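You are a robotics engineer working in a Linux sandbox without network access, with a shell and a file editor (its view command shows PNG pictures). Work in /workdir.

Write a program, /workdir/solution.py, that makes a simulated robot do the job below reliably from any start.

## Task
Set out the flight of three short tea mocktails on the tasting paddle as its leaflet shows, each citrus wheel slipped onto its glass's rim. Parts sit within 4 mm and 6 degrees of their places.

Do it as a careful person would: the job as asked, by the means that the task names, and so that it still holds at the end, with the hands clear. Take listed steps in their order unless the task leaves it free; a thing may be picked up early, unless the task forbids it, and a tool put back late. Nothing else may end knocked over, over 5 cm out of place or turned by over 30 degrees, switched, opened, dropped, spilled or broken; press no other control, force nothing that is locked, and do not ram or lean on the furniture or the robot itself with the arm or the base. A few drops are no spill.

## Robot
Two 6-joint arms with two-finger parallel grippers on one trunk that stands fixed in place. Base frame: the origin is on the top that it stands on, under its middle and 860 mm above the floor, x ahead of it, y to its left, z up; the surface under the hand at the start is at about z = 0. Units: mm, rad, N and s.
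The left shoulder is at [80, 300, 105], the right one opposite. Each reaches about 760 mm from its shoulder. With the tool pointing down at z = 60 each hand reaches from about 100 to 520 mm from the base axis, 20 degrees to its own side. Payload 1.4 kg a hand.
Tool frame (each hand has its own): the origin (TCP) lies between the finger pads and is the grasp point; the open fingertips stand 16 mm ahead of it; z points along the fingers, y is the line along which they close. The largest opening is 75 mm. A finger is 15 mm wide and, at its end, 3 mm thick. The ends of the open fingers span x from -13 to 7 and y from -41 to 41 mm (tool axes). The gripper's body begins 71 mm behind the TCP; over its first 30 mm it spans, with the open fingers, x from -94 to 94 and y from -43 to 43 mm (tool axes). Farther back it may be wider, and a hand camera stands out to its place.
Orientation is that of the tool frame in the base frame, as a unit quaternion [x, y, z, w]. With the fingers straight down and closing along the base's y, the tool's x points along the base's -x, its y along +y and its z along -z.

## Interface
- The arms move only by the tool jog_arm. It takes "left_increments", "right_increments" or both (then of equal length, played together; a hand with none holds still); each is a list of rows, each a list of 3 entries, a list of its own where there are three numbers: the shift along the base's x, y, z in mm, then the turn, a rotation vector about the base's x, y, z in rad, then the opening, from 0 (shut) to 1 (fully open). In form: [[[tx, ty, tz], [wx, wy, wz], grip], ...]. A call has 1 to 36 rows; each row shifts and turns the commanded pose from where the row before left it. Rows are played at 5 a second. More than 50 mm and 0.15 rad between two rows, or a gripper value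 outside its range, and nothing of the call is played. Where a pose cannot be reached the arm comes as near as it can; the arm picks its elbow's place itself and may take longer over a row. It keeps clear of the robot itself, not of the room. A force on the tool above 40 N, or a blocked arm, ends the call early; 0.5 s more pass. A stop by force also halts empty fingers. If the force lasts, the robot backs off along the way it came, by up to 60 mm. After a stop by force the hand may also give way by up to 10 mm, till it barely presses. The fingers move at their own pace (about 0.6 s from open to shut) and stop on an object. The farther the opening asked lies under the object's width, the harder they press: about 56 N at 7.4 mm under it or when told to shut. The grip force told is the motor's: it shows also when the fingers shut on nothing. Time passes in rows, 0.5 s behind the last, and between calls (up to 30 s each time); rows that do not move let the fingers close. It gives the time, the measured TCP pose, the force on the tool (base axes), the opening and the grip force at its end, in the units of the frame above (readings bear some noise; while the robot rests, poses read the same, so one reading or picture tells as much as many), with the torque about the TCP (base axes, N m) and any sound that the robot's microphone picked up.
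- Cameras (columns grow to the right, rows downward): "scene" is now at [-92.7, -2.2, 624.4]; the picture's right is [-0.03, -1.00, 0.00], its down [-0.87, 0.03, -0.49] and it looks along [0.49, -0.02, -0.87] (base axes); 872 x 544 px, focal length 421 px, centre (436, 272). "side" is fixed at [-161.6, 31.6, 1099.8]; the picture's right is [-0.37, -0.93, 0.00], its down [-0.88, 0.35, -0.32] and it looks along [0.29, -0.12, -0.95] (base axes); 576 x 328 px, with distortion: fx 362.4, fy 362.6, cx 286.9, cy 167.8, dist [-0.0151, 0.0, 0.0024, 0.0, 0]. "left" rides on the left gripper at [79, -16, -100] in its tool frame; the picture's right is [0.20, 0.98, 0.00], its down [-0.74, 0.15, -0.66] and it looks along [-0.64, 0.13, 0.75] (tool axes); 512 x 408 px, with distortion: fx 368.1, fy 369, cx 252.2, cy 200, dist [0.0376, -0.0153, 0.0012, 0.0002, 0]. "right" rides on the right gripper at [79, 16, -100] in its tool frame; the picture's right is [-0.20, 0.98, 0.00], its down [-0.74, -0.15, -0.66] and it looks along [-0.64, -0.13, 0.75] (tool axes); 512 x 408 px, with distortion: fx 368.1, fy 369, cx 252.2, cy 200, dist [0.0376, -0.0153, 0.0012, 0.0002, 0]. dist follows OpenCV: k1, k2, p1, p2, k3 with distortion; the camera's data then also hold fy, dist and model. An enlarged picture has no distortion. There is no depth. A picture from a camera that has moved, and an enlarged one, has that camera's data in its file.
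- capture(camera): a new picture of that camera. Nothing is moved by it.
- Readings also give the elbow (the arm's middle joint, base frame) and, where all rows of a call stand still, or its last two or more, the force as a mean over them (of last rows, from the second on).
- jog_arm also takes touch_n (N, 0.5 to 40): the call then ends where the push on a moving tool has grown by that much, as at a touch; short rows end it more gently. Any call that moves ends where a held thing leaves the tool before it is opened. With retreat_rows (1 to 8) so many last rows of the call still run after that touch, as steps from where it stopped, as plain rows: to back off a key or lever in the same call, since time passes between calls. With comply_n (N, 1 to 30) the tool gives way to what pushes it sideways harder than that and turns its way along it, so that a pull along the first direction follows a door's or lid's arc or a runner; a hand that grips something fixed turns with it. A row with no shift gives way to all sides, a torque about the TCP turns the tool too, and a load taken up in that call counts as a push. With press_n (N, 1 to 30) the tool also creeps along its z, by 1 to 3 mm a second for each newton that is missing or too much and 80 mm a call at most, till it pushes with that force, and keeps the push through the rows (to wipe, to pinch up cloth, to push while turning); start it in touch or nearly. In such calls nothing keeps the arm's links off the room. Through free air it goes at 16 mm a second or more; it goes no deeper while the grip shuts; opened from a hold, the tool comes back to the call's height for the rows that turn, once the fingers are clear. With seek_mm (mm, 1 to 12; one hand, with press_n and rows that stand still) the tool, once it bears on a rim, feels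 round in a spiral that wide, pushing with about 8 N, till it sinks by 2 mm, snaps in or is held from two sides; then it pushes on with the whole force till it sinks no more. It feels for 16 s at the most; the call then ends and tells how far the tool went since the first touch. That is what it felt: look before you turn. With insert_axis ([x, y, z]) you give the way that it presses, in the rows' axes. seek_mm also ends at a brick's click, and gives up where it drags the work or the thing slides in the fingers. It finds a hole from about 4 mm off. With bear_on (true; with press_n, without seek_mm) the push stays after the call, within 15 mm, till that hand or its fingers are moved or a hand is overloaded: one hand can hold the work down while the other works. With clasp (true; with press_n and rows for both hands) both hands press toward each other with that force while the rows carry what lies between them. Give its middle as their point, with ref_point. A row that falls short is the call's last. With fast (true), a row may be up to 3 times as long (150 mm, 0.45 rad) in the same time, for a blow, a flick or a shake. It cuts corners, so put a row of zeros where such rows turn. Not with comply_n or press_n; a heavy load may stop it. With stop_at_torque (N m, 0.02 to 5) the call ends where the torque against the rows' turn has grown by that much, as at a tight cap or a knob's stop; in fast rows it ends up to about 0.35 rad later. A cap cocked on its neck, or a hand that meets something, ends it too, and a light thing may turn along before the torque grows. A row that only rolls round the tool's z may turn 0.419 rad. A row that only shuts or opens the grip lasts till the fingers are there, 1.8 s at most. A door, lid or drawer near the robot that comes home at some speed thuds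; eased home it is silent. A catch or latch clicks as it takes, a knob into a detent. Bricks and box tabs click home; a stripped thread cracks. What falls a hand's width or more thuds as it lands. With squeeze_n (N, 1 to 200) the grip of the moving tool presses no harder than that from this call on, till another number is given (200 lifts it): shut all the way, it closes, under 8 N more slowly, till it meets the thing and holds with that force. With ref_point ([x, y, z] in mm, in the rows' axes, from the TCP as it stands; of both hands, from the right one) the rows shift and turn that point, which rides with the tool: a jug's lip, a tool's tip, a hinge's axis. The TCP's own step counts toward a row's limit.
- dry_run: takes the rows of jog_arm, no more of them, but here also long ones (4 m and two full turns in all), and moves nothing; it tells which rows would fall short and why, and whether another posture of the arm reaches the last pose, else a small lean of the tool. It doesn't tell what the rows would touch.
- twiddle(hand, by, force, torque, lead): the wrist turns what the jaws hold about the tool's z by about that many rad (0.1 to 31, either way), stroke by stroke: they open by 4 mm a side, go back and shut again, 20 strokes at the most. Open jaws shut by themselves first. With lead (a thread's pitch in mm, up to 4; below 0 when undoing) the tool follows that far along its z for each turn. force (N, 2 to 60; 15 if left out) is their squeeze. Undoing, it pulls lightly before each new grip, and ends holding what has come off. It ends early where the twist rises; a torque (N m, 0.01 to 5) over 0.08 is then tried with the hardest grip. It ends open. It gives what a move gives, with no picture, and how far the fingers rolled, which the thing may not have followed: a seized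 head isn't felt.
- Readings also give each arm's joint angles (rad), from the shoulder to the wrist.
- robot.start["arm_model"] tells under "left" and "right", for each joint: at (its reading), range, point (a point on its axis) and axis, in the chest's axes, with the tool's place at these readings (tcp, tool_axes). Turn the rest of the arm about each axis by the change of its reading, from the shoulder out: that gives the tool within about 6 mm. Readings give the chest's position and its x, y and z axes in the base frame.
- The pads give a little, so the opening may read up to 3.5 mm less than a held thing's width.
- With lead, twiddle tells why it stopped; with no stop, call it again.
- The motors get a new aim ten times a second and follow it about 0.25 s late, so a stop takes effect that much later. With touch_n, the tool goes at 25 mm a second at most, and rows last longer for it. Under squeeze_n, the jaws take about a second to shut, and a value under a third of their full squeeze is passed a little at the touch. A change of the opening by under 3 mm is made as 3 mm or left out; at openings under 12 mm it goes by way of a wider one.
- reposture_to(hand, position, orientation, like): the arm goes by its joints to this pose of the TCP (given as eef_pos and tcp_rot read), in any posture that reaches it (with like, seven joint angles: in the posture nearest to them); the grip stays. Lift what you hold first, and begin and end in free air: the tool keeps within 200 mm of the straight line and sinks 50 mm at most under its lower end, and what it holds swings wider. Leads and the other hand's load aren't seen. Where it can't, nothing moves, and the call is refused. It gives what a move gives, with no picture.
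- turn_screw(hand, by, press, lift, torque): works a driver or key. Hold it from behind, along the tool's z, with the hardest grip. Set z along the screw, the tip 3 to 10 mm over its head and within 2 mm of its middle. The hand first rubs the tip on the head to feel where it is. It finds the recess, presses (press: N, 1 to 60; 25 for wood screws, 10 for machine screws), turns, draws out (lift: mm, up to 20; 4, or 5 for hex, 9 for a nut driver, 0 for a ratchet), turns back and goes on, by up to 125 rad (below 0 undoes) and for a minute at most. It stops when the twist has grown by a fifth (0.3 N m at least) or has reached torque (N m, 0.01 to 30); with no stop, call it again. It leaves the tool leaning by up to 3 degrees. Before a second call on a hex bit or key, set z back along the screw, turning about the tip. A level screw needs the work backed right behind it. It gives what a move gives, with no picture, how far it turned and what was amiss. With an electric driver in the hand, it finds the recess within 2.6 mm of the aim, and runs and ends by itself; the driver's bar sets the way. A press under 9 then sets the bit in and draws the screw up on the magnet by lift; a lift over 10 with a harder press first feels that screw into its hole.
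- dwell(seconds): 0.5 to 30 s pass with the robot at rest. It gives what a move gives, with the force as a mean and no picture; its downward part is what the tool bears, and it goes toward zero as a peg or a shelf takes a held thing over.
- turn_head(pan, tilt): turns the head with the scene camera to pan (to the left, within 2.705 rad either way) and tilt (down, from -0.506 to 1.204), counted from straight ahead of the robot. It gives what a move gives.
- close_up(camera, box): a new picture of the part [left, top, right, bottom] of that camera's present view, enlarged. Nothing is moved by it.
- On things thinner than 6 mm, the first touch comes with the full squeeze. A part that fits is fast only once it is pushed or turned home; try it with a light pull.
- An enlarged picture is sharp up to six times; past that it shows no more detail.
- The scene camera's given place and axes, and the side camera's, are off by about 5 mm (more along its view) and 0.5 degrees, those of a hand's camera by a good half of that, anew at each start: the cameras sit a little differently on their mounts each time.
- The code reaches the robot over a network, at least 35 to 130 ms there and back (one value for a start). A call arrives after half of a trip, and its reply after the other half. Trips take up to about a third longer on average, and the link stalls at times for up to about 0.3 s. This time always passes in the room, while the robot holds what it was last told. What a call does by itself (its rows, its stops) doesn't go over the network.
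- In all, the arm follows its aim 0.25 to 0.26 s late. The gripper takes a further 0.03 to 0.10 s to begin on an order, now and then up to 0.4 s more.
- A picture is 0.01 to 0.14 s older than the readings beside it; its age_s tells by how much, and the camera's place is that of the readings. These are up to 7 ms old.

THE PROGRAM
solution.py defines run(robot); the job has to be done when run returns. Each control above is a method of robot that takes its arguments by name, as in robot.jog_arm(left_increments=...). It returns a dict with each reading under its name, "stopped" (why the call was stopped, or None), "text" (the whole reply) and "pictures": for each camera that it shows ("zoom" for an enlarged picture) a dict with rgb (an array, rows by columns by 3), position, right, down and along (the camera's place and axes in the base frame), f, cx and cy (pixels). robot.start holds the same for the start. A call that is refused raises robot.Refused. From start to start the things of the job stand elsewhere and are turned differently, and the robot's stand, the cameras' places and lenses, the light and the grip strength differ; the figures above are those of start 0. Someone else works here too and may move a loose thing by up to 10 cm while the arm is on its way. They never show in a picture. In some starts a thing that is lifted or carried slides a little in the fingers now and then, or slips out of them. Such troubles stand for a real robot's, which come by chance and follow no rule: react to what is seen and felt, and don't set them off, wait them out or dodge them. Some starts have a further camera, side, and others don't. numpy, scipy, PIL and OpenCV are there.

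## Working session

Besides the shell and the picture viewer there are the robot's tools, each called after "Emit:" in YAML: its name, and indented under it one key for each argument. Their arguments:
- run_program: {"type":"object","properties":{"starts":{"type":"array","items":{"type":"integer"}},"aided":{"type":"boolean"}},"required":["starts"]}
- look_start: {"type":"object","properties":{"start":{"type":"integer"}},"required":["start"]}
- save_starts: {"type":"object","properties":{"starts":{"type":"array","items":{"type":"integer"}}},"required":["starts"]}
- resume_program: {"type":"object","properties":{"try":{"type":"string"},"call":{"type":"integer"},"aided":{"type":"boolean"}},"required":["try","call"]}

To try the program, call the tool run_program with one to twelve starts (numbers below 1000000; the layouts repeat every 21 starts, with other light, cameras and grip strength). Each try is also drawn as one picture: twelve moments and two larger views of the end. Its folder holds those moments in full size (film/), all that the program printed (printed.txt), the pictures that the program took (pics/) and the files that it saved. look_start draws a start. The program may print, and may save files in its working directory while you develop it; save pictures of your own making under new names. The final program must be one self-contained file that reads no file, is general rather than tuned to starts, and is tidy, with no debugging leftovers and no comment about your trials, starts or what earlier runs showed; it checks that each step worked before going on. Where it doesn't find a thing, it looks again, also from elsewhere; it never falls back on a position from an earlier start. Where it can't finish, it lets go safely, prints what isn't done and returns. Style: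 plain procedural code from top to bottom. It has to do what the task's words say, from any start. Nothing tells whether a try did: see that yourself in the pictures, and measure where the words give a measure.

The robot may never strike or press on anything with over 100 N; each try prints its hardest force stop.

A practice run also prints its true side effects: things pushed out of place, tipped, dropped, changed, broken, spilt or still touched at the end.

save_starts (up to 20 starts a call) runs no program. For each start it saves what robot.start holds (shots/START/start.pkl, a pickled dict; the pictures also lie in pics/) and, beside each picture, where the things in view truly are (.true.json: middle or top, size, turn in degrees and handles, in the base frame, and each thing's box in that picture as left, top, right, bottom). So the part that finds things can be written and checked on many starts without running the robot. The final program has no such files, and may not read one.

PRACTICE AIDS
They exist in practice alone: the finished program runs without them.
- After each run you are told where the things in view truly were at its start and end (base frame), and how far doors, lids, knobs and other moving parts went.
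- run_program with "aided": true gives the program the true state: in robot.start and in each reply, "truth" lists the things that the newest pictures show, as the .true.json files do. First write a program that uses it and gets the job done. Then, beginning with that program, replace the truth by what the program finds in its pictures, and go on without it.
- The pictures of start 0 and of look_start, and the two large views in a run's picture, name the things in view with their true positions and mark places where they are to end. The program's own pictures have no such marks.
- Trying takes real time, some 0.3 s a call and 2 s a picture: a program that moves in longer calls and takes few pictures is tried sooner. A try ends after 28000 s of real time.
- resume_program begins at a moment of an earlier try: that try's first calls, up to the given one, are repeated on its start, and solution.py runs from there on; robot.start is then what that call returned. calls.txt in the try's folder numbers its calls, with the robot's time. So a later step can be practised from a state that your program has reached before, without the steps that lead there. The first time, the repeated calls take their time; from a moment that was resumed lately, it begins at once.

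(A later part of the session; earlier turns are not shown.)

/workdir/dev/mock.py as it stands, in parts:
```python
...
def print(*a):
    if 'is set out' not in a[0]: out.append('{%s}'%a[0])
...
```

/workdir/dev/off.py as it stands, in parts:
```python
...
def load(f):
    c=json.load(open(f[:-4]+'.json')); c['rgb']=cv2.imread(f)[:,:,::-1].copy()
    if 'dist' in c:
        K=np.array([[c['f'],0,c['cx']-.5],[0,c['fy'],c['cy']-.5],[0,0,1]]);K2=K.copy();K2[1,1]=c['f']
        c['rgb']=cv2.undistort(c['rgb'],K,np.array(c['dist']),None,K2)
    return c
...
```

```bash
cd /workdir; cat dev/p5_move.py dev/p6_find.py
```

```text
# ---------------------------------------------------------------- moving

FULL_OPENING = 75.0
PARK_SWING = 125 * DEG
ARMS_APART = 9.0


def shun(world, hand, why):
    """Notes that something went wrong in an arm's present posture, and gives the trouble to raise."""
    world.shunned.append((hand, world.arms[hand].joints))
    return Trouble(why)


def jog(world, hand, steps, rests=0, **options):
    """Plays steps of six numbers, then rests for some rows."""
    steps, grip = list(steps) + [np.zeros(6)] * rests, world.arms[hand].grip
    for first in range(0, len(steps), 36):
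        rows = [[step[:3].tolist(), step[3:].tolist(), grip] for step in steps[first:first + 36]]
        reply = world.robot.jog_arm(**{hand + "_increments": rows}, **options)
        note_readings(world, reply)
        hindrance = reply["stopped"] or next((key for key in reply if "out of reach" in key), None)
        if hindrance:
            raise shun(world, hand, f"the {hand} arm was stopped: {hindrance}")


def open_to(world, hand, width):
    world.arms[hand].grip = width / FULL_OPENING
    jog(world, hand, [], 3)


def shut(world, hand, squeeze):
    world.arms[hand].grip = 0.0
    jog(world, hand, [], 6, squeeze_n=squeeze)


def steps_between(poses):
    return np.array([np.r_[b[:3, 3] - a[:3, 3], turn_of(b @ inv(a))] for a, b in zip(poses, poses[1:])])


def joints_for(model, tool):
    """The joint readings at which the tool truly has this pose."""
    return inverse(model.foot, tool) - model.errors


def tool_at(model, joints):
    return forward(model.foot, joints + model.errors)


def follow(world, hand, path, pace):
    """Moves through these joint readings, at about pace mm a row."""
    path = [world.arms[hand].joints] + path
    aims = path[:1]
    for start, end in zip(path, path[1:]):
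        steps = steps_between([forward(FEET[hand], joints) for joints in np.linspace(start, end, 9)])
        count = int(8 * max(norm(steps[:, :3], axis=1).max(), 250 * norm(steps[:, 3:], axis=1).max()) / pace) + 1
        aims += list(np.linspace(start, end, count + 1)[1:])
    jog(world, hand, steps_between([forward(FEET[hand], aim) for aim in aims]), 1)


def glide(world, hand, goal, point, way, stride, tolerance=None, turning=False, give=18.0):
    """Moves a point that rides with the tool along a way, to where it is with the tool at goal.

    The joints jump where they turn back but run true while they keep going, so the move is made
    in short strides that each take out a share of the drift. It ends early where it is blocked.
    Gives how far the point still is from its place, along the way and aside of it.
    """
    target, asked, first = carried(goal, point), 0.0, None
    for _ in range(40):
        tool = pose_of(world, hand)
        at = carried(tool, point)
        ahead = (target - at) @ way
        aside = target - at - ahead * way
        first = ahead if first is None else first
        if ahead < 0.8 and (tolerance is None or norm(aside) < tolerance) or asked - (first - ahead) > give:
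            break
        advance = np.clip(ahead, 0, stride / (1 + norm(aside) / 3))
        turn = turn_of(goal @ inv(tool))
        turn = 0.4 * turn * (turning and norm(turn) > 0.8 * DEG) / max(1, norm(turn) / 0.1)
        moved = frame(at + advance * way + 0.6 * aside / max(1, norm(aside) / 8), turn) @ frame(-at) @ tool
        step = steps_between([joints_pose(world, hand, pose) for pose in (tool, moved)])
        jog(world, hand, step)
        asked += advance
    return ahead, norm(aside)


def joints_pose(world, hand, tool):
    """The pose that the robot reads where the tool truly has this one."""
    joints = joints_for(arm_model(world, hand), tool)
    if np.isnan(joints).any():
        raise Trouble(f"the {hand} arm is too short")
    return forward(FEET[hand], joints)


# ---------------------------------------------------------------- keeping clear

def packed(bodies):
    return Record(planes=[(body.planes @ inv(pose)).T for pose, body in bodies],
                  middles=np.array([carried(pose, body.middle) for pose, body in bodies]),
                  radii=np.array([body.radius for _, body in bodies]))


def surroundings(world, hand, without=None):
    """An arm's model, with all that it has to keep clear of while the other arm is parked."""
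    things = [thing for thing in known_things(world)
              if thing is not without and thing.parent not in SIDE and not (thing.kind == "ball" and thing.parent)]
    other_arm = arm_bodies(FEET[OTHER[hand]], parked(OTHER[hand]))
    bodies = thing_bodies(world, things) + world.fixtures + other_arm
    if without is not None:
        bodies += [(pose_of(world, without.name), body) for body in without.stand]
    model = arm_model(world, hand)
    model.room, model.other_arm = packed(bodies), packed(other_arm)
    model.shunned = [joints for name, joints in world.shunned if name == hand]
    return model


def gaps(movers, room, most=30.0):
    """For each body in the room, how near the movers come to it."""
    found = np.full(len(room.radii), most)
    for pose, mover in movers:
        middle, points = carried(pose, mover.middle), carried(pose, mover.skin)
        for index in np.flatnonzero(norm(room.middles - middle, axis=1) - room.radii - mover.radius < found):
            planes = room.planes[index]
            if (middle @ planes[:3] + planes[3]).max() - mover.radius < found[index]:
                found[index] = min(found[index], (points @ planes[:3] + planes[3]).max(1).min())
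    return found


def arm_gaps(model, joints, width, load=()):
    """The gaps around an arm, its hand and its load; the load is given in the tool's frame.

    The robot keeps clear of itself by its readings, so those gaps are taken as read.
    """
    movers = hand_bodies(model.hand, np.eye(4), width) + list(load)
    links, read_links = arm_bodies(model.foot, joints + model.errors), arm_bodies(FEET[model.hand], joints)
    hand, read_hand = [[(tool @ pose, body) for pose, body in movers]
                       for tool in (tool_at(model, joints), forward(FEET[model.hand], joints))]
    return np.r_[gaps(hand + links[2:], model.room),
                 gaps(read_hand, packed(read_links[:2] + [(foot, PLATE_ROOM) for foot in FEET.values()])),
                 gaps(read_hand + read_links[2:], model.other_arm, 30 + ARMS_APART) - ARMS_APART]


def pose_cost(model, joints, width, load):
    """How tight and how awkward a posture is, or how like one that went wrong; infinite where it touches something."""
    found = arm_gaps(model, joints, width, load)
    if found.min() < 0.5:
        return np.inf
    slant = np.pi - lean_of(tool_at(model, joints)) - 10 * DEG
    return (3 * np.exp(-found[found < 30] / 4).sum() + np.exp(-joint_room(joints) / 0.05)
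            + 0.1 * np.square(joints[4:]).sum() + 1.2 * slant ** 2
            + sum(3 * np.exp(-np.square(joints - other).sum() / 0.1) for other in model.shunned))


def raised(model, joints, height, inward=0.0, tilt=0.0, swing=0.0):
    """Joint readings with the tool moved to a height and toward the arm's foot, leaning forward as it must."""
    joints = joints + (swing, 0, 0, 0, 0, 0)
    tool, out = tool_at(model, joints), np.array([np.cos(joints[0]), np.sin(joints[0]), 0])
    place = np.r_[tool[:2, 3] - inward * out[:2], max(height, tool[2, 3])]
    for more in np.arange(0, 70, 5) * DEG:
        found = joints_for(model, frame(place, (tilt + more) * np.cross(out, UP)) @ frame(turn=turn_of(tool)))
        if joint_room(found) > 0.03:
            return found
    return joints


def shortfall(model, path, width, load, limit):
    """By how much a path comes nearer to things than it should; more room is asked away from its ends."""
    ends = [(tool_at(model, joints)[:3, 3], arm_gaps(model, joints, width, load).min()) for joints in (path[0], path[-1])]
    worst = 0.0
    for start, end in zip(path, path[1:]):
        for joints in np.linspace(start, end, int(abs(end - start) @ (25, 25, 20, 12, 10, 6)) + 2)[1:]:
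            place = tool_at(model, joints)[:3, 3]
            wanted = min([22.0] + [0.65 * gap - 1.0 + 0.1 * norm(place - at) for at, gap in ends])
            worst = max(worst, wanted - arm_gaps(model, joints, width, load).min())
            if worst >= limit:
                return worst
    return worst


def travel(world, hand, goal):
    """Takes the arm to these joint readings, up and over all that stands on the table."""
    start, model, width = world.arms[hand].joints, surroundings(world, hand), world.arms[hand].width
    load = [(inv(pose_of(world, hand)) @ pose, body) for pose, body in thing_bodies(world, held_by(world, hand))]
    near = norm((tool_at(model, goal) - tool_at(model, start))[:2, 3]) < 80
    heights = [0, 110] * bool(near or load) + [145, 170, 200, 230, 260]
    best, least = None, 8.0
    for attempt in range(300):
        height = heights[attempt] if attempt < len(heights) else world.random.uniform(130, 300)
        sides = []
        for joints in (start, goal):
            aside = world.random.uniform((-40, -0.2, -0.3), (100, 0.4, 0.3)) * (attempt >= len(heights))
            halfway = (tool_at(model, joints)[2, 3] + height) / 2
            sides.append([joints, raised(model, joints, halfway, *(world.random.uniform() * aside)),
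                          raised(model, joints, height, *aside)])
        path = sides[0] + sides[1][::-1]
        short = shortfall(model, path, width, load, least)
        if short < least:
            best, least = path, short
        if least <= attempt / 40:
            break
    if best is None:
        raise Trouble(f"no clear way for the {hand} arm")
    follow(world, hand, best[1:], 18.0 if load else 28.0)


def parked(hand, swing=PARK_SWING):
    """Joint readings with the hand drawn in and raised, swung to the arm's own side."""
    return np.r_[swing * SIDE[hand], inverse(np.eye(4), frame((260, 0, 230)) @ hand_turn(0, 25 * DEG))[1:]]


def park(world, hand, swing=PARK_SWING):
    """Takes an arm out of the way; one that holds something stays over the table."""
    goal = parked(hand, 30 * DEG if held_by(world, hand) else swing)
    if abs(world.arms[hand].joints - goal).max() > 0.2:
        travel(world, hand, goal)


# ---------------------------------------------------------------- finding things

# Least and most hue (degrees), saturation and brightness.
COLOURS = {"red": ((-25, 0.4, 0.1), (14, 1, 1)), "orange": ((19, 0.5, 0.3), (39, 1, 1)),
           "yellow": ((31, 0.5, 0.2), (58, 1, 1)), "lemon": ((41, 0.45, 0.2), (64, 1, 1)),
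           "green": ((60, 0.25, 0.1), (160, 1, 1)), "lime": ((67, 0.3, 0.1), (160, 1, 1)),
           "white": ((-60, 0, 0.4), (300, 0.24, 1)), "black": ((-60, 0, 0), (300, 0.45, 0.42))}
TABLE_LOW, TABLE_HIGH = (0, -620), (540, 620)


def colour_mask(picture, colour):
    hsv = cv2.cvtColor(cv2.blur(picture.rgb.astype(np.float32) / 255, (3, 3)), cv2.COLOR_RGB2HSV)
    hsv[..., 0] = (hsv[..., 0] + 60) % 360 - 60
    return cv2.inRange(hsv, *np.array(COLOURS[colour], float)).astype(np.float32) / 255


def likeness(picture, thing, mask, relative, guesses, blur):
    """How well a picture shows a thing's outline and colour, for each of many changes of its pose."""
    tint, scores = np.ones(len(guesses)), np.zeros(len(guesses))
    if thing.colour:
        tint = sample(mask, moved_pixels(picture, thing.shape.patch, relative, guesses)).mean(1)
    if tint.max() > 0.4:
        edge = thing.shape.outline(inv(relative)[:3, 3])
        edge = edge[::len(edge) // 100 + 1]
        roundness = 1 - np.square(doubled(drawn(picture, edge, relative)[1]).mean(0)).sum()
        scores[tint > 0.4] = edge_scores(picture, edge, relative, guesses[tint > 0.4], blur) * np.sqrt(abs(roundness))
    return scores * np.sqrt(tint)


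def likely_poses(world, picture, thing):
    """The few poses on the table at which a picture looks most like a thing, each with its score."""
    shape, back = thing.shape, inv(camera_pose(world, picture.camera))
    mask = thing.colour and colour_mask(picture, thing.colour)
    step = 6.0 if thing.kind in ("paddle", "tray") else 3.0
    places = np.mgrid[TABLE_LOW[0]:TABLE_HIGH[0]:step, TABLE_LOW[1]:TABLE_HIGH[1]:step, 0:1].reshape(3, -1).T + shape.height * UP
    pixels = project(picture, carried(back, places))
    places = places[(pixels > 0).all(1) & (pixels < picture.size).all(1)]
    cells, scores = places[:, :2] // (inv(back)[2, 3] * step / 15) @ (1, 100), np.zeros((len(places), len(shape.turns)))
    for cell in np.unique(cells):
        for k, turn in enumerate(shape.turns):
            pose = frame(places[cells == cell].mean(0), turn * UP)
            shifts = np.pad(carried(inv(pose), places[cells == cell]), ((0, 0), (0, 3)))
            scores[cells == cell, k] = likeness(picture, thing, mask, back @ pose, shifts, 0.45 * step * picture.f / (back @ pose)[2, 3])
    best, found = scores.max(1), []
    while len(found) < 8 and best.max(initial=0) > shape.least_score:
        index = best.argmax()
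        found.append((best[index], frame(places[index], shape.turns[scores[index].argmax()] * UP)))
        best[norm(places - places[index], axis=1) < 5 * step] = 0
    return found


def find(world, pictures, thing):
    """Searches pictures for a thing whose place isn't known, and notes it where it is found."""
    others = [other for other in known_things(world) if other.parent not in SIDE]
    taken = packed([(pose_of(world, other.name), body) for other in others for body in other.shape.solids]
                   + FIXTURES[:3] + [(foot, ARM_FOOT) for foot in FEET.values()])
    found = []
    for picture in pictures:
        eye, bodies = camera_pose(world, picture.camera)[:3, 3], covers(world, picture.camera, thing)
        for score, pose in likely_poses(world, picture, thing):
            covered = hidden(carried(pose, thing.shape.outline(carried(inv(pose), eye))[:, :3]), eye, bodies).mean()
            score -= 0.1 * sum(norm(pose[:3, 3] - place) < 12 for place in thing.refuted)
            if covered < 0.6 and gaps([(pose, body) for body in thing.shape.solids], taken).min() > -6:
                found.append((score, pose, picture))
    for score, pose, picture in sorted(found, key=lambda entry: -entry[0]):
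        thing.stand = thing.shape.stand
        put(world, thing, None, pose, spread((50, 50, 0.02), (0.01, 0.01, 20)))
        update(world, as_seen(world, picture.camera, thing.name)[1], np.diag(spread((4, 4, 1e4), (1e4, 1e4, 4)) ** -2), np.zeros(6))
        if score > thing.shape.least_score - 0.1 and verdict(world, [picture], thing):
            return
    thing.lost = True


def lost_things(world):
    return [thing for thing in world.things.values() if thing.lost]


def lose(world, thing, why):
    """Notes that a thing is not where it was thought to be, and gives the trouble to raise."""
    thing.refuted.append(pose_of(world, thing.name)[:3, 3])
    thing.parent, thing.lost = None, True
    return Trouble(f"the {thing.name} {why}")


TABLE_POINTS = np.mgrid[35:490:30, -570:571:30, 15:16].reshape(3, -1).T


def in_sight(lens, pose, bodies):
    """Which of the table's points a camera with this pose has plainly in view."""
    points = carried(inv(pose), TABLE_POINTS)
    seen = (points[:, 2] > 0) & (abs(project(lens, points) / lens.size - 0.5) < 0.44).all(1)
    seen[seen] = ~hidden(TABLE_POINTS[seen], pose[:3, 3], bodies, 6.0)
    return seen


def survey(world):
    """Looks over the table from above with the arms swung back and, while anything is lost, swung forward.

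    Gives the points of the table that stayed unseen.
    """
    unseen, empty = np.ones(len(TABLE_POINTS), bool), [hand for hand in SIDE if not held_by(world, hand)]
    for swing in (PARK_SWING, 0.0):
        for hand in SIDE:
            park(world, hand, swing)
        for hand in empty:
            follow(world, hand, [np.r_[swing * SIDE[hand], 0.3, 0.75, 1.45, 0, 0]], 28.0)
        pictures = [take_picture(world, "scene", [(x, y, z) for x in (10, 490) for y in ys for z in (0, 90)])
                    for ys in ((-230, 230), (-600, -150), (150, 600))]
        for thing in known_things(world) if swing else []:
            if thing.parent is None and verdict(world, pictures, thing) is False:
                thing.lost = True
        for thing in lost_things(world):
            find(world, pictures, thing)
        unseen &= ~in_sight(world.cameras["scene"], camera_pose(world, "scene"), covers(world, "scene", world.things["paddle"]))
        for hand in empty:
            follow(world, hand, [parked(hand, swing)], 28.0)
        if not lost_things(world):
            break
    return unseen


def lookout(world, hand, unseen):
    """The joint readings at which a hand's camera has most of these points of the table near and in view."""
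    model, lens, best = surroundings(world, hand), world.cameras[hand], Record(hand=hand, seen=unseen & False)
    others = thing_bodies(world, known_things(world)) + robot_bodies(world, OTHER[hand]) + FIXTURES[1:3]
    for attempt in range(5000):
        if attempt > 3000 and best.seen.any():
            joints = world.random.normal(best.joints, world.random.uniform(0.02, 0.2))
        else:
            joints = world.random.uniform((-2.3, -0.9, 0.8, 0.5, -0.9, -2.0), (2.3, 0.8, 2.1, 1.5, 0.9, 2.0))
        tool = tool_at(model, joints)
        camera = tool @ lens.mount
        if joint_room(joints) < 0.04 or not (165 < tool[2, 3] < 330 and camera[2, 3] > 200 and tool[2, 2] < -0.6):
            continue
        seen = unseen & (norm((TABLE_POINTS - camera[:3, 3])[:, :2], axis=1) < 1.3 * camera[2, 3]) & in_sight(lens, camera, [])
        if seen.sum() > best.seen.sum():
            own = arm_bodies(model.foot, joints + model.errors) + hand_bodies(hand, tool, FULL_OPENING, False)
            seen &= in_sight(lens, camera, own)
        if seen.sum() > best.seen.sum():
            seen &= in_sight(lens, camera, others)
        if seen.sum() > best.seen.sum() and arm_gaps(model, joints, FULL_OPENING).min() > 25:
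            best.joints, best.seen = joints, seen
    return best


def search(world, unseen):
    """Looks for what is still lost with the hands' cameras, first at the points of the table that stayed unseen."""
    for _ in range(12):
        if not lost_things(world) or any(held_by(world, hand) for hand in SIDE):
            break
        view = max([lookout(world, hand, unseen) for hand in SIDE], key=lambda view: view.seen.sum())
        if not view.seen.any():
            unseen = np.ones(len(unseen), bool)
            continue
        park(world, OTHER[view.hand])
        open_to(world, view.hand, FULL_OPENING)
        travel(world, view.hand, view.joints)
        picture, unseen = take_picture(world, view.hand), unseen & ~view.seen
        for thing in lost_things(world):
            find(world, [picture], thing)
    for thing in lost_things(world):
        thing.sought = True
```

```bash
cd /workdir; export OMP_NUM_THREADS=1 OPENBLAS_NUM_THREADS=1; cat tmp/b3.py; cat dev/seg.py; cat dev/dbg.py; cat dev/logw.py; cat dev/judge.py; ls runs/023_start17 | head -20; cat runs/023_start17/printed.txt | tail -20
```

```text
import sys,glob,pickle,re,numpy as np
run,a,b=sys.argv[1],int(sys.argv[2]),int(sys.argv[3]);pat=sys.argv[4]
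L=pickle.load(open('/workdir/runs/%s/log.pkl'%run,'rb'));T=[r['truth'] for n,k,r in L if len(r.get('truth',[]))>12][-1]
p=[t for t in T if 'paddle' in t['name']][0];an=np.radians(p['yaw']);R=np.array([[np.cos(an),-np.sin(an),0],[np.sin(an),np.cos(an),0],[0,0,1]])
f=lambda c:(np.array(c)-p['centre'])@R+(30,0,9);x0=float(sys.argv[5]) if len(sys.argv)>5 else None
for i in range(a,b+1):
    n,k,r=L[i]
    if n!='jog_arm': continue
    h='left' if 'left_increments' in k else 'right';s=''
    for t in r['truth']:
        c=f(t['centre'])
        if re.search(pat,t['name']) and (x0 is None or abs(c[0]-x0)<50): s+=' %s %.0f,%.0f,%.0f/%d%s'%(t['name'].split()[-1][0],*c,t['tilt'],'%+d'%((t['yaw']-p['yaw']+90)%180-90) if re.search('wheel|card',t['name']) else '')
    print(i,len(k[h+'_increments']),'%.1f %.0fN'%(r[h+'_width'],r[h+'_grasp_force']),'%.0f,%.0f,%.0f'%tuple(f(r[h+'_eef_pos'])),s)
"seg.py run from to [filter]: log lines between two calls; by default only lines about the part in work"
import sys,glob,re
d=glob.glob('/workdir/runs/%s'%sys.argv[1])[0];a,b=int(sys.argv[2]),int(sys.argv[3]);flt=sys.argv[4] if len(sys.argv)>4 else None
call=0;cur=''
for l in open(d+'/log.txt'):
    m=re.match(r'\[(\d+)\]',l)
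    if m: call=int(m[1])
    m=re.search(r'== (\w+ \w+)',l)
    if m: cur=m[1]
    if a<=call<=b:
        if l.startswith('    ') and not (re.search(flt,l) if flt else ' '+cur+' ' in l): continue
        print(re.sub(r'\s+',' ',l.strip()).replace('[ ','[').replace(' ]',']').replace('-0. ','0 ').replace('0. ','0 ')[:150])

# ---- dev hooks
np.set_printoptions(suppress=True,linewidth=220,precision=1)
_MID={'paddle':(30,0,9),'flask':(0,0,48.5),'glass':(0,0,45),'card':(0,0,20)};TIME_LIMIT=2600
_FITS=[];_last=[None];_O={n:globals()[n] for n in 'fit_outline observe glide travel shut take_picture take set_down sits_right find open_to jog survey calibrate'.split()}
def _truth(world,thing,T):
    c=carried(pose_of(world,thing.name),_MID.get(thing.kind,(0,0,0)))
    T=[t for t in T or [] if t['name'].split()[-1]==thing.kind and (thing.kind not in('flask','wheel','card') or t['name'].startswith(thing.colour))]
    if not T: return ''
    t=min(T,key=lambda t:norm(c-t['centre']));return 'err %s tilt %s/%.1f'%(c-t['centre'],t['tilt'],lean_of(pose_of(world,thing.name))/DEG)
def fit_outline(*a):
    _last[0]=_O['fit_outline'](*a);return _last[0]
def take_picture(*a):
    p=_O['take_picture'](*a);p.call=len(_LG.L)-1;p.truth=_LG.L[-1][2].get('truth');return p
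_V=Record(n=0,x=None,sup=[]);_O['verdict']=verdict
def observe(world,picture,thing):
    r0=inv(camera_pose(world,picture.camera))@pose_of(world,thing.name);sup=_O['observe'](world,picture,thing);f=_last[0];ok=None if np.isnan(sup) else bool(sup>=thing.shape.least_support)
    _V.sup.append(sup)
    if len(_V.sup)<=_V.n:
        _V.x=world.x.copy()
        if f is not None:
            _FITS.append((picture.call,thing.name,ok,project(picture,carried(r0@nudge(f.change),f.edge[:,:3])).astype('f4')))
            print('   ',picture.camera[0],thing.name,{True:'',False:'NO',None:'NO?'}[ok],'%.2f/%d'%(f.support,f.count),f.change/spread(1,1),_truth(world,thing,picture.truth))
    return sup
def verdict(world,pictures,thing):
    _V.n=len(pictures);_V.sup=[];r=_O['verdict'](world,pictures,thing)
    if not np.array_equal(world.x,_V.x): print('    WIDE',thing.name,r,' '.join('%.2f'%v for v in _V.sup),(world.x-_V.x)[world.blocks[thing.name]]/spread(1,1),_truth(world,thing,pictures[-1].truth))
    return r
def glide(world,*a,**k):
    n=len(_LG.L);r=_O['glide'](world,*a,**k);print('  glide %.1f %.1f in %d'%(*r,len(_LG.L)-n));return r
def travel(world,hand,goal):
    _O['travel'](world,hand,goal);print('  travel',hand,pose_of(world,hand)[:3,3],'miss',pose_of(world,hand)[:3,3]-tool_at(arm_model(world,hand),goal)[:3,3])
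def shut(world,hand,squeeze):
    _O['shut'](world,hand,squeeze);print('  shut',world.arms[hand].width,_LG.L[-1][2][hand+'_grasp_force'])
def open_to(world,hand,width):
    for t in held_by(world,hand):
        if getattr(t,'aim',None): print('  release',t.name,six_of(inv(target_of(world,t.aim))@pose_of(world,t.name))/spread(1,1),'grip',carried(grip_on(world,t),FINGERTIP))
    _O['open_to'](world,hand,width)
def take(world,thing,plan):
    print('==',thing.name,thing.column,plan.hand,round(plan.cost,1),'tilt',round(np.arccos(-(plan.turn @ plan.grip)[2, 2]) / DEG),'t',_LG.L[-1][2].get('t'));_O['take'](world,thing,plan)
def set_down(world,thing,place):
    thing.aim=place;_O['set_down'](world,thing,place)
def sits_right(world,thing,place,*a):
    r=_O["sits_right"](world,thing,place,*a);off=inv(pose_of(world,place.on)@place.pose)@pose_of(world,thing.name)
    if off[0,0]<0: off=off@HALF_TURNS[1]
    print('  sits',thing.name,r,six_of(off)/spread(1,1));return r
def find(world,pictures,thing):
    _O['find'](world,pictures,thing);print('  find',thing.name,'LOST' if thing.lost else pose_of(world,thing.name)[:2,3])
def survey(world):
    print('  survey',[t.name for t in lost_things(world)][:4]);return _O['survey'](world)
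def jog(world,*a,**k):
    _O['jog'](world,*a,**k);r=_LG.L[-1][2]
    if r.get('t',0)>TIME_LIMIT: raise RuntimeError('dev time limit')
    for key in r:
        if 'sound' in key or 'heard' in key: print('  SOUND',key,r[key])
# event log for offline replay of the estimator
_EV=[];_DEPTH=[0]
def _event(name,pack):
    f=globals()[name]
    def g(world,*a,**k):
        if not _DEPTH[0]: _EV.append((name,len(_LG.L)-1,pack(world,*a,**k)))
        _DEPTH[0]+=1
        try: return f(world,*a,**k)
        finally: _DEPTH[0]-=1
    globals()[name]=g
_gone=lambda w:[t.name for t in lost_things(w)]
_event('note_readings',lambda w,r:None)
_event('put',lambda w,t,par,pose,dev:(t.name,t.kind,bool(t.stand),par,pose.copy(),np.array(dev)))
_event('loosen',lambda w,n,dev,about=np.eye(4):(n,np.array(dev),about.copy()))
_event('update',lambda w,*a:a)
_event('observe',lambda w,p,t:(p.camera,p.call,t.name,w.cameras['scene'].mount,_gone(w)))
_event('verdict',lambda w,ps,t:([(p.camera,p.call) for p in ps],None,t.name,w.cameras['scene'].mount,_gone(w)))
_event('observe_fingers',lambda w,p:(p.camera,p.call))

import pickle as _pk, sys as _sys, traceback as _tb
class _Log:
    def __init__(s,robot):
        s.r=robot; s.start=robot.start; s.Refused=robot.Refused; s.L=[('start',{},s.strip(robot.start))]
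    def strip(s,r):
        d=dict(r); d['pictures']={k:{a:b for a,b in v.items() if a!='rgb'} for k,v in r.get('pictures',{}).items()}; return d
    def __getattr__(s,n):
        def f(**k):
            try: r=getattr(s.r,n)(**k)
            except s.Refused as e:
                s.L.append((n,k,{'refused':str(e)})); raise
            s.L.append((n,k,s.strip(r))); return r
        return f
_run=run
def run(robot):
    lg=_Log(robot); globals()['_LG']=lg; so=_sys.stdout; fo=open('log.txt','w')
    class W:
        nl=True
        def write(s,t):
            if s.nl and t.strip(): fo.write('[%d] '%(len(lg.L)-1))
            fo.write(t); fo.flush(); s.nl=t.endswith('\n')
        def flush(s): pass
    _sys.stdout=W()
    try: _run(lg)
    except Exception:
        t=_tb.format_exc(); print(t); so.write(t[-600:])
    finally:
        _sys.stdout=so; fo.close(); _pk.dump(lg.L,open('log.pkl','wb')); _pk.dump(globals().get('_FITS'),open('fits.pkl','wb')); _pk.dump(globals().get('_EV'),open('events.pkl','wb'))
"judge.py run: true deviations at the end (aided runs), and the program's own messages"
import sys,glob,pickle,re,numpy as np
for d in sorted(glob.glob('/workdir/runs/%s*'%sys.argv[1]),key=lambda d:int(d.split('start')[1])):
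    L=pickle.load(open(d+'/log.pkl','rb'));T=[r['truth'] for n,k,r in L if len(r.get('truth',[]))>12]
    out=[]
    if T:
        T=T[-1];p=[t for t in T if 'paddle' in t['name']][0];a=np.radians(p['yaw']);R=np.array([[np.cos(a),-np.sin(a),0],[np.sin(a),np.cos(a),0],[0,0,1]])
        for kind,(x,y,z) in dict(flask=(0,48.7,56.5),glass=(0,-17.7,57),ball=(0,-17.7,39),wheel=(27,-17.7,98.4),card=(0,-63.9,28)).items():
            o={}
            for t in T:
                if t['name'].endswith(kind):
                    c=(np.array(t['centre'])-p['centre'])@R+(30,0,9)-(x,y,z);col=int(round(c[0]/100));e=np.linalg.norm(c-(100*col,0,0));yaw=(t['yaw']-p['yaw']+90)%180-90
                    o[col+len(o)*.01]='%.0f'%e+('' if kind=='ball' else '/%d'%t['tilt'])+('%+d'%yaw if kind=='wheel' else '')
            out.append(kind[0]+' '+' '.join(o[k] for k in sorted(o)))
    print(d.split('start')[1],' | '.join(out))
    for l in open(d+'/log.txt'):
        if re.search(r'Trying|does not sit|longer|Not |slipped|cannot|Traceback|SOUND',l): print('     ',l.strip()[:130])
calls.txt
events.pkl
film
film.png
fits.pkl
log.pkl
log.txt
pics
printed.txt
solution.py
```

```bash
cd /workdir; export OMP_NUM_THREADS=1 OPENBLAS_NUM_THREADS=1; python3 tmp/b3.py 023_start17 836 910 'lemon|ball|glass' 0 | cut -c1-120; grep -h "shut" runs/023_start*/log.txt | awk '$3<8 && $3>2.2 {printf "%s/%s ",$3,$4}'
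```

```text
836 1 19.8 0N 43,-20,152  g -2,-18,57/0 w 26,-20,98/13-1 b -3,-18,39/6
837 1 19.8 0N 44,-18,158  g -2,-18,57/0 w 26,-20,98/13-1 b -3,-18,39/6
838 1 19.8 0N 45,-18,160  g -2,-18,57/0 w 26,-20,98/13-1 b -3,-18,39/6
841 36 19.8 0N 543,-342,225  g -2,-18,57/0 w 26,-20,98/13-1 b -3,-18,39/6
842 6 19.8 0N 504,-396,228  g -2,-18,57/0 w 26,-20,98/13-1 b -3,-18,39/6
843 3 26.2 0N -520,-359,232  g -2,-18,57/0 w 26,-20,98/13-1 b -3,-18,39/6
844 36 26.2 0N -157,94,186  g -2,-18,57/0 w 26,-20,98/13-1 b -3,-18,39/6
845 11 26.2 0N 12,-38,172  g -2,-18,57/0 w 26,-20,98/13-1 b -3,-18,39/6
848 6 26.2 0N 29,-20,172  g -2,-18,57/0 w 26,-20,98/13-1 b -3,-18,39/6
850 1 26.2 0N 27,-21,169  g -2,-18,57/0 w 26,-20,98/13-1 b -3,-18,39/6
851 1 26.2 0N 26,-23,164  g -2,-18,57/0 w 26,-20,98/13-1 b -3,-18,39/6
852 1 26.2 0N 27,-22,163  g -2,-18,57/0 w 26,-20,98/13-1 b -3,-18,39/6
853 1 26.2 0N 28,-23,160  g -2,-18,57/0 w 26,-20,98/13-1 b -3,-18,39/6
854 1 26.2 0N 30,-23,156  g -2,-18,57/0 w 26,-20,98/13-1 b -3,-18,39/6
855 1 26.2 0N 31,-21,153  g -2,-18,57/0 w 26,-20,98/13-1 b -3,-18,39/6
856 1 26.2 0N 32,-22,150  g -2,-18,57/0 w 26,-20,98/13-1 b -3,-18,39/6
857 1 26.2 0N 33,-22,147  g -2,-18,57/0 w 26,-20,98/13-1 b -3,-18,39/6
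859 1 26.2 0N 33,-24,143  g -2,-18,57/0 w 26,-20,98/13-1 b -3,-18,39/6
860 1 26.2 0N 34,-23,140  g -2,-18,57/0 w 26,-20,98/13-1 b -3,-18,39/6
861 1 26.2 0N 35,-24,136  g -2,-18,57/0 w 26,-20,98/13-1 b -3,-18,39/6
862 1 26.2 0N 36,-24,133  g -2,-18,57/0 w 26,-20,98/13-1 b -3,-18,39/6
863 1 26.2 0N 37,-24,129  g -2,-18,57/0 w 26,-20,98/13-1 b -3,-18,39/6
864 6 2.8 8N 38,-24,126  g -1,-18,57/0 w 26,-20,98/13-1 b -3,-18,39/6
865 1 2.8 8N 41,-22,131  g 0,-18,57/1 w 29,-18,104/12-1 b 4,-17,39/23
866 1 2.8 8N 40,-23,133  g -1,-18,57/0 w 28,-19,105/12-1 b 8,-17,39/40
867 1 2.8 8N 39,-24,135  g -1,-18,57/0 w 27,-19,107/12-1 b 8,-17,39/40
868 1 2.8 8N 38,-24,138  g -1,-18,57/0 w 26,-20,110/12-1 b 8,-17,39/40
869 1 2.8 8N 38,-24,144  g -2,-18,57/0 w 27,-20,116/12-1 b 8,-17,39/40
870 1 2.8 8N 39,-24,150  g -1,-18,57/0 w 27,-19,123/12-1 b 8,-17,39/38
871 1 2.8 8N 38,-23,153  g -1,-18,57/0 w 26,-20,126/12-1 b 8,-17,39/38
872 1 2.8 8N 38,-24,157  g -1,-18,57/0 w 27,-20,130/12-1 b 8,-17,39/38
873 4 2.8 8N 38,-25,157  g -1,-18,57/0 w 26,-20,130/12-1 b 8,-17,39/38
875 7 2.8 8N 47,-23,169  g -1,-18,57/0 w 33,-19,143/19-1 b 8,-17,39/38
878 1 2.8 9N 45,-23,166  g -1,-18,57/0 w 31,-20,140/19-1 b 8,-17,39/38
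879 1 2.8 8N 48,-21,166  g -1,-18,57/0 w 35,-18,139/18-1 b 8,-17,39/38
880 1 2.8 8N 46,-21,164  g -1,-18,57/0 w 34,-18,137/17-1 b 8,-17,39/38
881 1 2.8 8N 47,-20,162  g -1,-18,57/0 w 35,-18,135/16-2 b 8,-17,39/38
882 1 2.8 8N 47,-21,160  g -1,-18,57/0 w 34,-18,133/16-2 b 8,-17,39/38
883 1 2.8 8N 46,-21,158  g -1,-18,57/0 w 34,-18,131/16-2 b 8,-17,39/38
884 1 2.8 8N 46,-22,156  g -1,-18,57/0 w 33,-19,129/16-2 b 8,-17,39/38
885 1 2.8 8N 45,-22,155  g -1,-18,57/0 w 33,-19,128/16-2 b 8,-17,39/38
888 1 2.8 9N 46,-20,157  g -1,-18,57/0 w 34,-18,130/15-2 b 8,-17,39/38
889 1 2.8 8N 44,-21,154  g -1,-18,57/0 w 32,-18,127/16-2 b 8,-17,39/38
890 1 2.8 8N 44,-19,154  g -1,-18,57/0 w 32,-17,127/16-2 b 8,-17,39/38
893 1 2.8 8N 44,-20,152  g -1,-18,57/0 w 31,-17,125/16-2 b 8,-17,39/38
894 1 2.8 9N 43,-20,150  g -1,-18,57/0 w 31,-18,123/16-2 b 8,-17,39/38
895 1 2.8 8N 43,-19,150  g -1,-18,57/0 w 31,-17,123/16-2 b 8,-17,39/38
896 1 2.8 8N 42,-20,149  g -1,-18,57/0 w 30,-17,122/16-2 b 8,-17,39/38
897 1 2.8 8N 41,-19,147  g -1,-18,57/0 w 29,-17,120/16-2 b 8,-17,39/38
898 1 2.8 8N 42,-19,145  g -1,-18,57/0 w 29,-17,118/16-2 b 8,-17,39/38
899 1 2.8 8N 41,-20,144  g -1,-18,57/0 w 29,-17,117/16-2 b 8,-17,39/38
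900 1 2.8 8N 41,-20,142  g -1,-18,57/0 w 29,-17,115/16-2 b 8,-17,39/38
901 1 2.8 8N 41,-20,141  g -1,-18,57/0 w 28,-17,114/16-2 b 8,-17,39/38
902 1 2.8 8N 40,-21,138  g -1,-18,57/0 w 27,-18,111/16-2 b 8,-17,39/38
903 1 2.8 9N 39,-20,136  g -1,-18,57/0 w 27,-18,110/16-2 b 8,-17,39/38
904 1 2.8 8N 40,-20,135  g -1,-18,57/0 w 27,-17,108/16-2 b 8,-17,39/38
905 1 2.8 8N 39,-20,134  g -1,-18,57/0 w 27,-18,107/16-2 b 8,-17,39/38
906 1 2.8 8N 39,-20,132  g -1,-18,57/0 w 26,-17,105/16-2 b 8,-17,39/38
909 3 19.7 0N 39,-19,133  g -1,-18,57/0 w 26,-17,98/13-2 b 8,-17,39/38
910 1 19.7 0N 41,-18,138  g -1,-18,57/0 w 26,-17,98/13-2 b 8,-17,39/38
3.5/5.6 5.5/7.0 5.7/4.3 4.6/5.8 5.5/9.5 5.9/3.6 3.7/4.7 5.5/8.4 5.8/4.6 3.4/6.0 5.3/7.2 5.7/4.7 3.5/5.3 5.8/3.8 3.2/5.6 4.1/5.5 3.4/6.0 5.5/8.6 4.0/4.7 5.6/4.1 3.6/5.8 5.8/4.9 2.8/7.1 2.8/8.4 4.3/4.2 3.1/6.0 3.6/5.9 5.6/7.1 3.4/5.6 5.6/6.8 5.8/5.3 5.9/3.9 3.6/6.0 5.5/6.3 3.8/6.4 3.1/7.2 5.6/9.1 
```

```bash
cd /workdir; python3 - <<'E'
import pickle
L=pickle.load(open('runs/023_start17/log.pkl','rb'))
T=[r['truth'] for n,k,r in L if len(r.get('truth',[]))>12][-1]
for t in T:
    if 'lemon' in t['name'] or 'lime' in t['name'] or 'ball' in t['name']: print(t)
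print(L[900][2]['text'][:1200])
E
cat runs/023_start17/printed.txt | head
```

```text
{'name': 'ice ball', 'centre': [266.0, 106.0, 39.0], 'size': [30.0, 30.0, 30.0], 'yaw': -166.0, 'tilt': 20, 'foot_top_z': [18.0, 60.0]}
{'name': 'ice ball', 'centre': [274.0, -94.0, 39.0], 'size': [30.0, 30.0, 30.0], 'yaw': 72.0, 'tilt': 19, 'foot_top_z': [18.0, 60.0]}
{'name': 'lemon wheel', 'centre': [272.0, -22.0, 98.0], 'size': [42.0, 6.0, 41.0], 'yaw': -90.0, 'tilt': 13, 'foot_top_z': [73.0, 123.0]}
{'name': 'ice ball', 'centre': [271.0, -4.0, 39.0], 'size': [30.0, 30.0, 30.0], 'yaw': 148.0, 'tilt': 38, 'foot_top_z': [14.0, 64.0]}
{'name': 'lime wheel', 'centre': [275.0, -123.0, 98.0], 'size': [42.0, 6.0, 41.0], 'yaw': -92.0, 'tilt': 14, 'foot_top_z': [73.0, 123.0]}
t: 1083.7
left_eef_pos: [269.3, -36.9, 142.3]
left_tcp_rot: [0.723, 0.679, -0.08, 0.096]
left_ft_force: [4.5, -7.2, 3.6]
left_torque: [0.05, 0.02, 0.04]
left_width: 2.8
left_grasp_force: 8.1
left_joint angles: [1.028, 0.431, 0.0, 1.215, 1.276, 1.456, -0.592]
left_elbow: [126.9, 188.1, 345.0]
right_eef_pos: [-90.5, -512.5, 228.4]
right_tcp_rot: [0.861, 0.461, -0.187, 0.105]
right_ft_force: [-0.2, 0.6, 0.8]
right_torque: [0.02, -0.03, 0.05]
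right_width: 19.8
right_grasp_force: 0.0
right_joint angles: [-2.197, -0.197, 0.0, 1.595, 1.311, 1.546, -0.033]
right_elbow: [79.0, -274.0, 363.8]
left joints allow a turn about the tool's z of: [1.396, -2.793]
chest position: [0.2, -0.0, 104.7]
chest axes: [[1.0, 0.0, 0.0], [0.0, 1.0, 0.0], [0.0, 0.0, 1.0]]
head pan, tilt: [0.002, 1.072]
```

```bash
cd /workdir; for d in runs/022_start* runs/023_start*; do echo -n "$(basename $d | sed 's/_start/:/') "; awk '/== .* wheel/{w=1;h=$6;n=$3;tl=$9} /== .* (card|flask|glass|ball)/{w=0} /== (glass|ball)/{w=0} w&&/shut/{printf "%s %s t%s %s/%s | ",substr(n,1,3),substr(h,1,1),tl,$3,$4}' $d/log.txt; echo; done; grep -n "broken" -r runs/*/printed.txt runs/*/calls.txt | head
```

```text
022:0 ora r t10 3.5/6.9 | lem r t0 5.7/4.2 | lim r t10 3.6/4.6 | 
022:1 
022:10 ora r t10 3.7/5.8 | lem r t0 3.2/5.4 | lim r t10 5.6/5.7 | 
022:11 
022:2 ora r t10 5.0/6.3 | lem r t0 3.6/5.4 | lim r t10 5.6/3.7 | 
022:3 ora r t10 4.1/4.1 | lem r t0 5.6/7.0 | lim r t10 3.1/5.7 | 
022:4 ora r t24 4.6/7.2 | lem r t10 3.0/7.4 | lim r t0 5.5/8.9 | 
022:5 ora r t17 3.8/5.3 | lem r t10 4.2/4.9 | lim r t0 5.6/5.3 | 
022:6 ora r t10 5.6/6.2 | lem r t0 5.6/6.6 | lim r t0 5.6/6.6 | lim r t0 5.8/5.7 | 
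022:7 ora r t17 3.4/5.1 | lem r t0 5.8/5.1 | lim r t0 3.7/5.8 | 
022:8 ora r t0 3.4/6.2 | lem r t10 5.7/5.9 | lim r t10 3.4/5.8 | 
022:9 ora r t10 4.5/7.2 | lem r t10 5.8/4.7 | lim r t10 3.8/4.4 | 
023:1 ora r t0 3.5/5.6 | lem r t10 5.5/7.0 | lim r t10 5.7/4.3 | 
023:11 ora r t24 4.6/5.8 | lem l t24 5.5/9.5 | lim r t0 5.9/3.6 | 
023:12 ora r t10 3.7/4.7 | lem r t0 5.5/8.4 | lim r t0 5.8/4.6 | 
023:13 ora r t0 3.4/6.0 | lem r t0 5.3/7.2 | lim r t10 5.7/4.7 | 
023:14 lim r t17 3.5/5.3 | lem r t17 5.8/3.8 | ora r t10 3.2/5.6 | 
023:15 ora r t24 4.1/5.5 | lem l t24 3.4/6.0 | lim r t0 5.5/8.6 | 
023:16 ora r t0 4.0/4.7 | lem r t0 5.6/4.1 | lim r t0 3.6/5.8 | 
023:17 ora r t10 5.8/4.9 | lem r t0 2.8/7.1 | lem l t24 2.8/8.4 | lim r t0 4.3/4.2 | 
023:18 ora r t24 3.1/6.0 | lem l t24 3.6/5.9 | lim r t0 5.6/7.1 | 
023:19 ora r t24 3.4/5.6 | lem l t24 5.6/6.8 | lim r t0 5.8/5.3 | 
023:28 ora r t17 5.9/3.9 | lem r t0 3.6/6.0 | lim r t10 5.5/6.3 | 
023:29 ora r t0 3.8/6.4 | lem r t10 3.1/7.2 | lim r t10 5.6/9.1 | 
```

```bash
cd /workdir; export OMP_NUM_THREADS=1 OPENBLAS_NUM_THREADS=1; cat tmp/c1.py; python3 tmp/c1.py | head -40; for d in runs/023_start*; do echo "$(basename $d | sed 's/_start/:/') "; awk '/== .* card/{w=1;printf "   %s %s c%s t%s", $3,substr($6,1,1),$7,$9} w&&/shut/{printf " w%s",$3} w&&/release/{gsub(/ +/," ");sub(/release [a-z]+ card/,"");print $0}' $d/log.txt; done
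```

```text
exec(open('/workdir/dev/off.py').read())
names=[];B=[]
def add(n,P,k):
    for b in SHAPES[k].solids: B.append((P,b));names.append(n)
add('paddle',np.eye(4),'paddle')
for i,x in enumerate(COLUMNS):
    add('flask%d'%i,frame((x,FLASK_WELL.y,8)),'flask');G=frame((x,GLASS_WELL.y,12));add('glass%d'%i,G,'glass');add('wheel%d'%i,G@frame((27,0,86.4),(0,13*DEG,0)),'wheel')
    if i!=1: add('card%d'%i,frame((x,SLOT.y,8)),'card')
B.append(FIXTURES[0]);names.append('table');room=packed(B)
for hand in ('left','right'):
  for ti,turn in enumerate(HALF_TURNS):
    for x in (-24,-22,-19,-10,0,19):
      for tilt in (0,10,20,27,34,41):
        out=[]
        for lean in (0,1,2,3):
            tool=frame((0,SLOT.y,8))@frame((0,-.4,0),(lean*DEG,0,0))@turn@tip_grip(x,32,tilt)
            g=np.min([gaps(hand_bodies(hand,backed(tool,d),7),room) for d in (0,15,30)],0);out.append('%5.1f %-6s'%(g.min(),names[g.argmin()]))
        if float(out[1][:5])>1: print(hand[0],ti,x,tilt,*out)
l 0 -24 10   1.0 glass1   1.1 glass1   1.4 glass1   1.8 glass1
l 0 -22 10   0.3 glass1   1.5 glass1   1.4 glass1   1.8 glass1
l 0 -22 20   0.1 glass1   1.4 glass1   2.6 glass1   3.3 glass1
l 0 -19 20   0.1 glass1   1.4 glass1   2.9 glass1   3.5 glass1
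l 0 -10 27   0.2 glass1   1.3 glass1   2.6 wheel0   3.6 glass1
l 0 0 34   0.0 glass1   1.2 wheel0   2.4 glass1   2.7 glass1
l 1 -24 10   1.0 glass1   1.1 glass1   1.4 glass1   1.8 glass1
l 1 -24 20   0.1 glass1   1.4 glass1   2.6 glass1   4.0 glass1
l 1 -24 27   0.2 glass1   1.3 glass1   2.9 glass1   4.1 glass1
l 1 -22 10   0.3 glass1   1.5 glass1   1.4 glass1   1.8 glass1
l 1 -22 20   0.1 glass1   1.4 glass1   2.6 glass1   3.3 glass1
l 1 -19 20   0.1 glass1   1.4 glass1   2.9 glass1   3.5 glass1
l 1 -19 27   0.2 glass1   1.3 glass1   2.9 glass1   4.1 glass1
l 1 -19 34   1.3 glass1   2.4 glass2   2.3 glass2   1.8 glass2
l 1 -10 27   0.2 glass1   1.3 glass1   2.1 glass2   3.3 glass2
l 1 -10 34   0.0 glass1   1.3 glass1   2.6 glass1   4.0 glass1
l 1 -10 41   1.1 glass1   2.4 glass1   2.9 glass1   3.9 glass2
r 0 -24 10   1.0 glass1   1.1 glass1   1.4 glass1   1.8 glass1
r 0 -22 10   0.3 glass1   1.5 glass1   1.4 glass1   1.8 glass1
r 0 -22 20   0.1 glass1   1.4 glass1   2.6 glass1   3.3 glass1
r 0 -19 20   0.1 glass1   1.4 glass1   2.9 glass1   3.5 glass1
r 1 -24 10   1.0 glass1   1.1 glass1   1.4 glass1   1.8 glass1
r 1 -24 20   0.1 glass1   1.4 glass1   2.6 glass1   4.0 glass1
r 1 -24 27   0.2 glass1   1.3 glass1   2.9 glass1   4.1 glass1
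r 1 -22 10   0.3 glass1   1.5 glass1   1.4 glass1   1.8 glass1
r 1 -22 20   0.1 glass1   1.4 glass1   2.6 glass1   3.3 glass1
r 1 -19 20   0.1 glass1   1.4 glass1   2.9 glass1   3.5 glass1
r 1 -19 27   0.2 glass1   1.3 glass1   2.9 glass1   4.1 glass1
r 1 -19 34   1.3 glass1   2.4 glass2   2.3 glass2   1.8 glass2
r 1 -10 27   0.2 glass1   1.3 glass1   2.9 glass1   3.6 glass1
r 1 -10 34   0.0 glass1   1.3 glass1   2.6 glass1   4.0 glass1
r 1 -10 41   1.1 glass1   2.4 glass1   2.9 glass1   3.9 glass2
r 1 0 41   0.1 glass1   1.6 glass1   2.9 glass1   3.9 glass1
023:1 
   green r c11.5 t34 w0.9[991]  [-0.2 0.1 0.5 0.5 -0.7 -0.4] grip [21.1 -0. 32.2]
   red l c8.7 t41 w1.1[1098]  [ 0.4 0.6 0.6 0.1 0.7 -0. ] grip [-22.1 0.2 30.3]
   yellow r c15.1 t27 w1.1[1176]  [-0.5 0.3 0. -0.4 0.1 -0.3] grip [19.8 -0.1 31.7]
023:11 
   red l c10.8 t41 w0.9[983]  [ 0.3 -0.7 0.3 -1. 0.4 -0.2] grip [-19.8 -0.3 33.9]
   green r c9.2 t41 w0.9[1056]  [ 0.3 -0.8 0.5 -0.3 -0.1 -0.3] grip [20. 0.4 32.8]
   yellow r c13.8 t27 w1.1[1142]  [-0.2 -0. -0.9 2.5 -0.5 -0.5] grip [21.6 -0.2 31.6]
023:12 
   green r c11.0 t34 w0.9[1010]  [-0.1 -0.6 0.7 1.2 -0.7 -0.1] grip [18.3 0.1 32.8]
   red l c9.2 t41 w0.7[1087]  [-0.4 -0.3 0.6 1.2 -0.6 -0.6] grip [-22.2 -0.1 32.9]
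   yellow r c14.5 t27 w1.2[1165]  [ 0.3 0.4 -1.1 1.5 -0.3 -0. ] grip [21.7 -0.2 34.2]
023:13 
   red l c10.1 t41 w0.8[1031]  [ 0.4 -0.3 0.7 0.3 0.5 -0.1] grip [-18. 0.1 32.3]
   green r c9.8 t34 w1.1[1112]  [-0.2 -0.4 0.6 0.1 -0.6 0.5] grip [21.4 0.1 31.9]
   yellow r c14.7 t27 w1.1[1181]  [ 0.5 -0.2 -0.4 1.3 -0.3 -0.3] grip [21. -0.4 33.4]
023:14 
   red r c19.1 t10 w1.2[947]  [-0.1 0.1 0.6 1.3 -0. -0. ] grip [22.3 0. 32.7]
   yellow r c20.3 t10 w1.4[1019]  [ 0.1 -0. 0.7 1.8 -0.2 0.4] grip [-22.9 0.4 32.4]
   yellow r c29.6 t20 w1.2[1088]  [-0.4 -0.2 0.2 1.6 -0.4 0.2] grip [-21.6 0.2 32. ]
   green l c49.4 t41 w0.9[1162]  [ -0.5 -0.1 -0.5 5.2 0.8 179. ] grip [-20.7 0.2 33.3]
023:15 
   red l c10.8 t41 w1.2[1008]  [-0.1 -0.1 0.7 1. 0.3 -0.2] grip [-23.3 -0. 32.4]
   green r c9.6 t41 w1.4[1083]  [-0.2 -0.3 1.3 -0.2 -0.2 -0.4] grip [23.3 0.3 24.4]
   yellow r c14.7 t27 w1.2[1164]  [0.7 0.2 0.2 1.1 0.2 0.2] grip [22.1 -0.2 30.8]
023:16 
   red l c9.4 t41 w1.2[916]  [-0.1 0. 0.9 0.2 0.3 0.3] grip [-22.6 0.2 31.6]
   green r c10.7 t34 w0.8[984]  [-0.2 -0.1 0.3 -0. -0.8 -0.4] grip [22.3 0.2 33.5]
   yellow r c14.8 t27 w1.2[1050]  [-0.2 0.3 0. 1.2 -0.3 -0.4] grip [22.4 0.1 33.2]
023:17 
   red l c9.9 t41 w1.0[1058]  [-0.4 -0.3 0.5 -0.2 0.1 0.2] grip [-20.8 -0.1 30.7]
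   green r c9.5 t34 w1.4[1129]  [ 0. 0.1 1.2 -0.3 -1.4 -0.3] grip [21.8 0.4 30.3]
   yellow r c14.5 t27 w1.2[1205]  [-0.1 -0.2 0.6 0.8 -0.2 -0.2] grip [22.7 -0.2 31.3]
023:18 
   green l c19.0 t20 w1.6[949]  [ 0.8 -0.5 0.4 2.4 -0.3 -0.3] grip [-23. -0.1 31.1]
   red l c9.7 t41 w1.3[1014]  [-0.9 -0.5 0.6 0.6 -0.3 -0.1] grip [-22.2 0.2 31.1]
   yellow r c16.9 t34 w1.1[1091]  [-0.7 -0.5 1.2 0.7 -0.8 0.4] grip [21.9 -0.2 30.9]
023:19 
   green l c19.1 t20 w1.1[969]  [ 0.6 0.1 0. 1.1 -0.5 0.5] grip [-22.9 -0.5 33.9]
   red l c11.2 t34 w0.6[1048]  [-0.4 -0.3 0.1 0.9 0.2 0. ] grip [-21.1 0.1 33.1]
   yellow r c13.9 t27 w1.1[1118]  [ 0.6 0.3 0.5 1.1 -0.1 -0.1] grip [20.3 -0.1 32.8]
023:28 
   green l c18.3 t20 w1.3[1038]  [-0.1 -0. 0.1 0.9 -0.1 -0.6] grip [-22.1 -0.1 32. ]
   red l c10.0 t41 w0.9[1104]  [ 0.1 -0.4 0.9 0. 0.7 -0.1] grip [-22.2 0. 32.9]
   yellow r c14.1 t27 w1.4[1176]  [ 0.5 0.1 -0. 1.1 0.6 0.2] grip [20.9 -0.2 31.9]
023:29 
   red r c14.8 t27 w1.4[970]  [ 0.1 0.3 1.3 1.2 -0.6 -0. ] grip [22.2 0.1 32.3]
   yellow r c14.5 t27 w1.0[1040]  [-0.3 0.6 0.9 1.1 -0.6 -0.3] grip [21.4 0. 33. ]
   green r c9.7 t41 w1.0[1106]  [-0.4 -0.4 0.5 1.4 0. -0.2] grip [22.1 0. 33.3]
```

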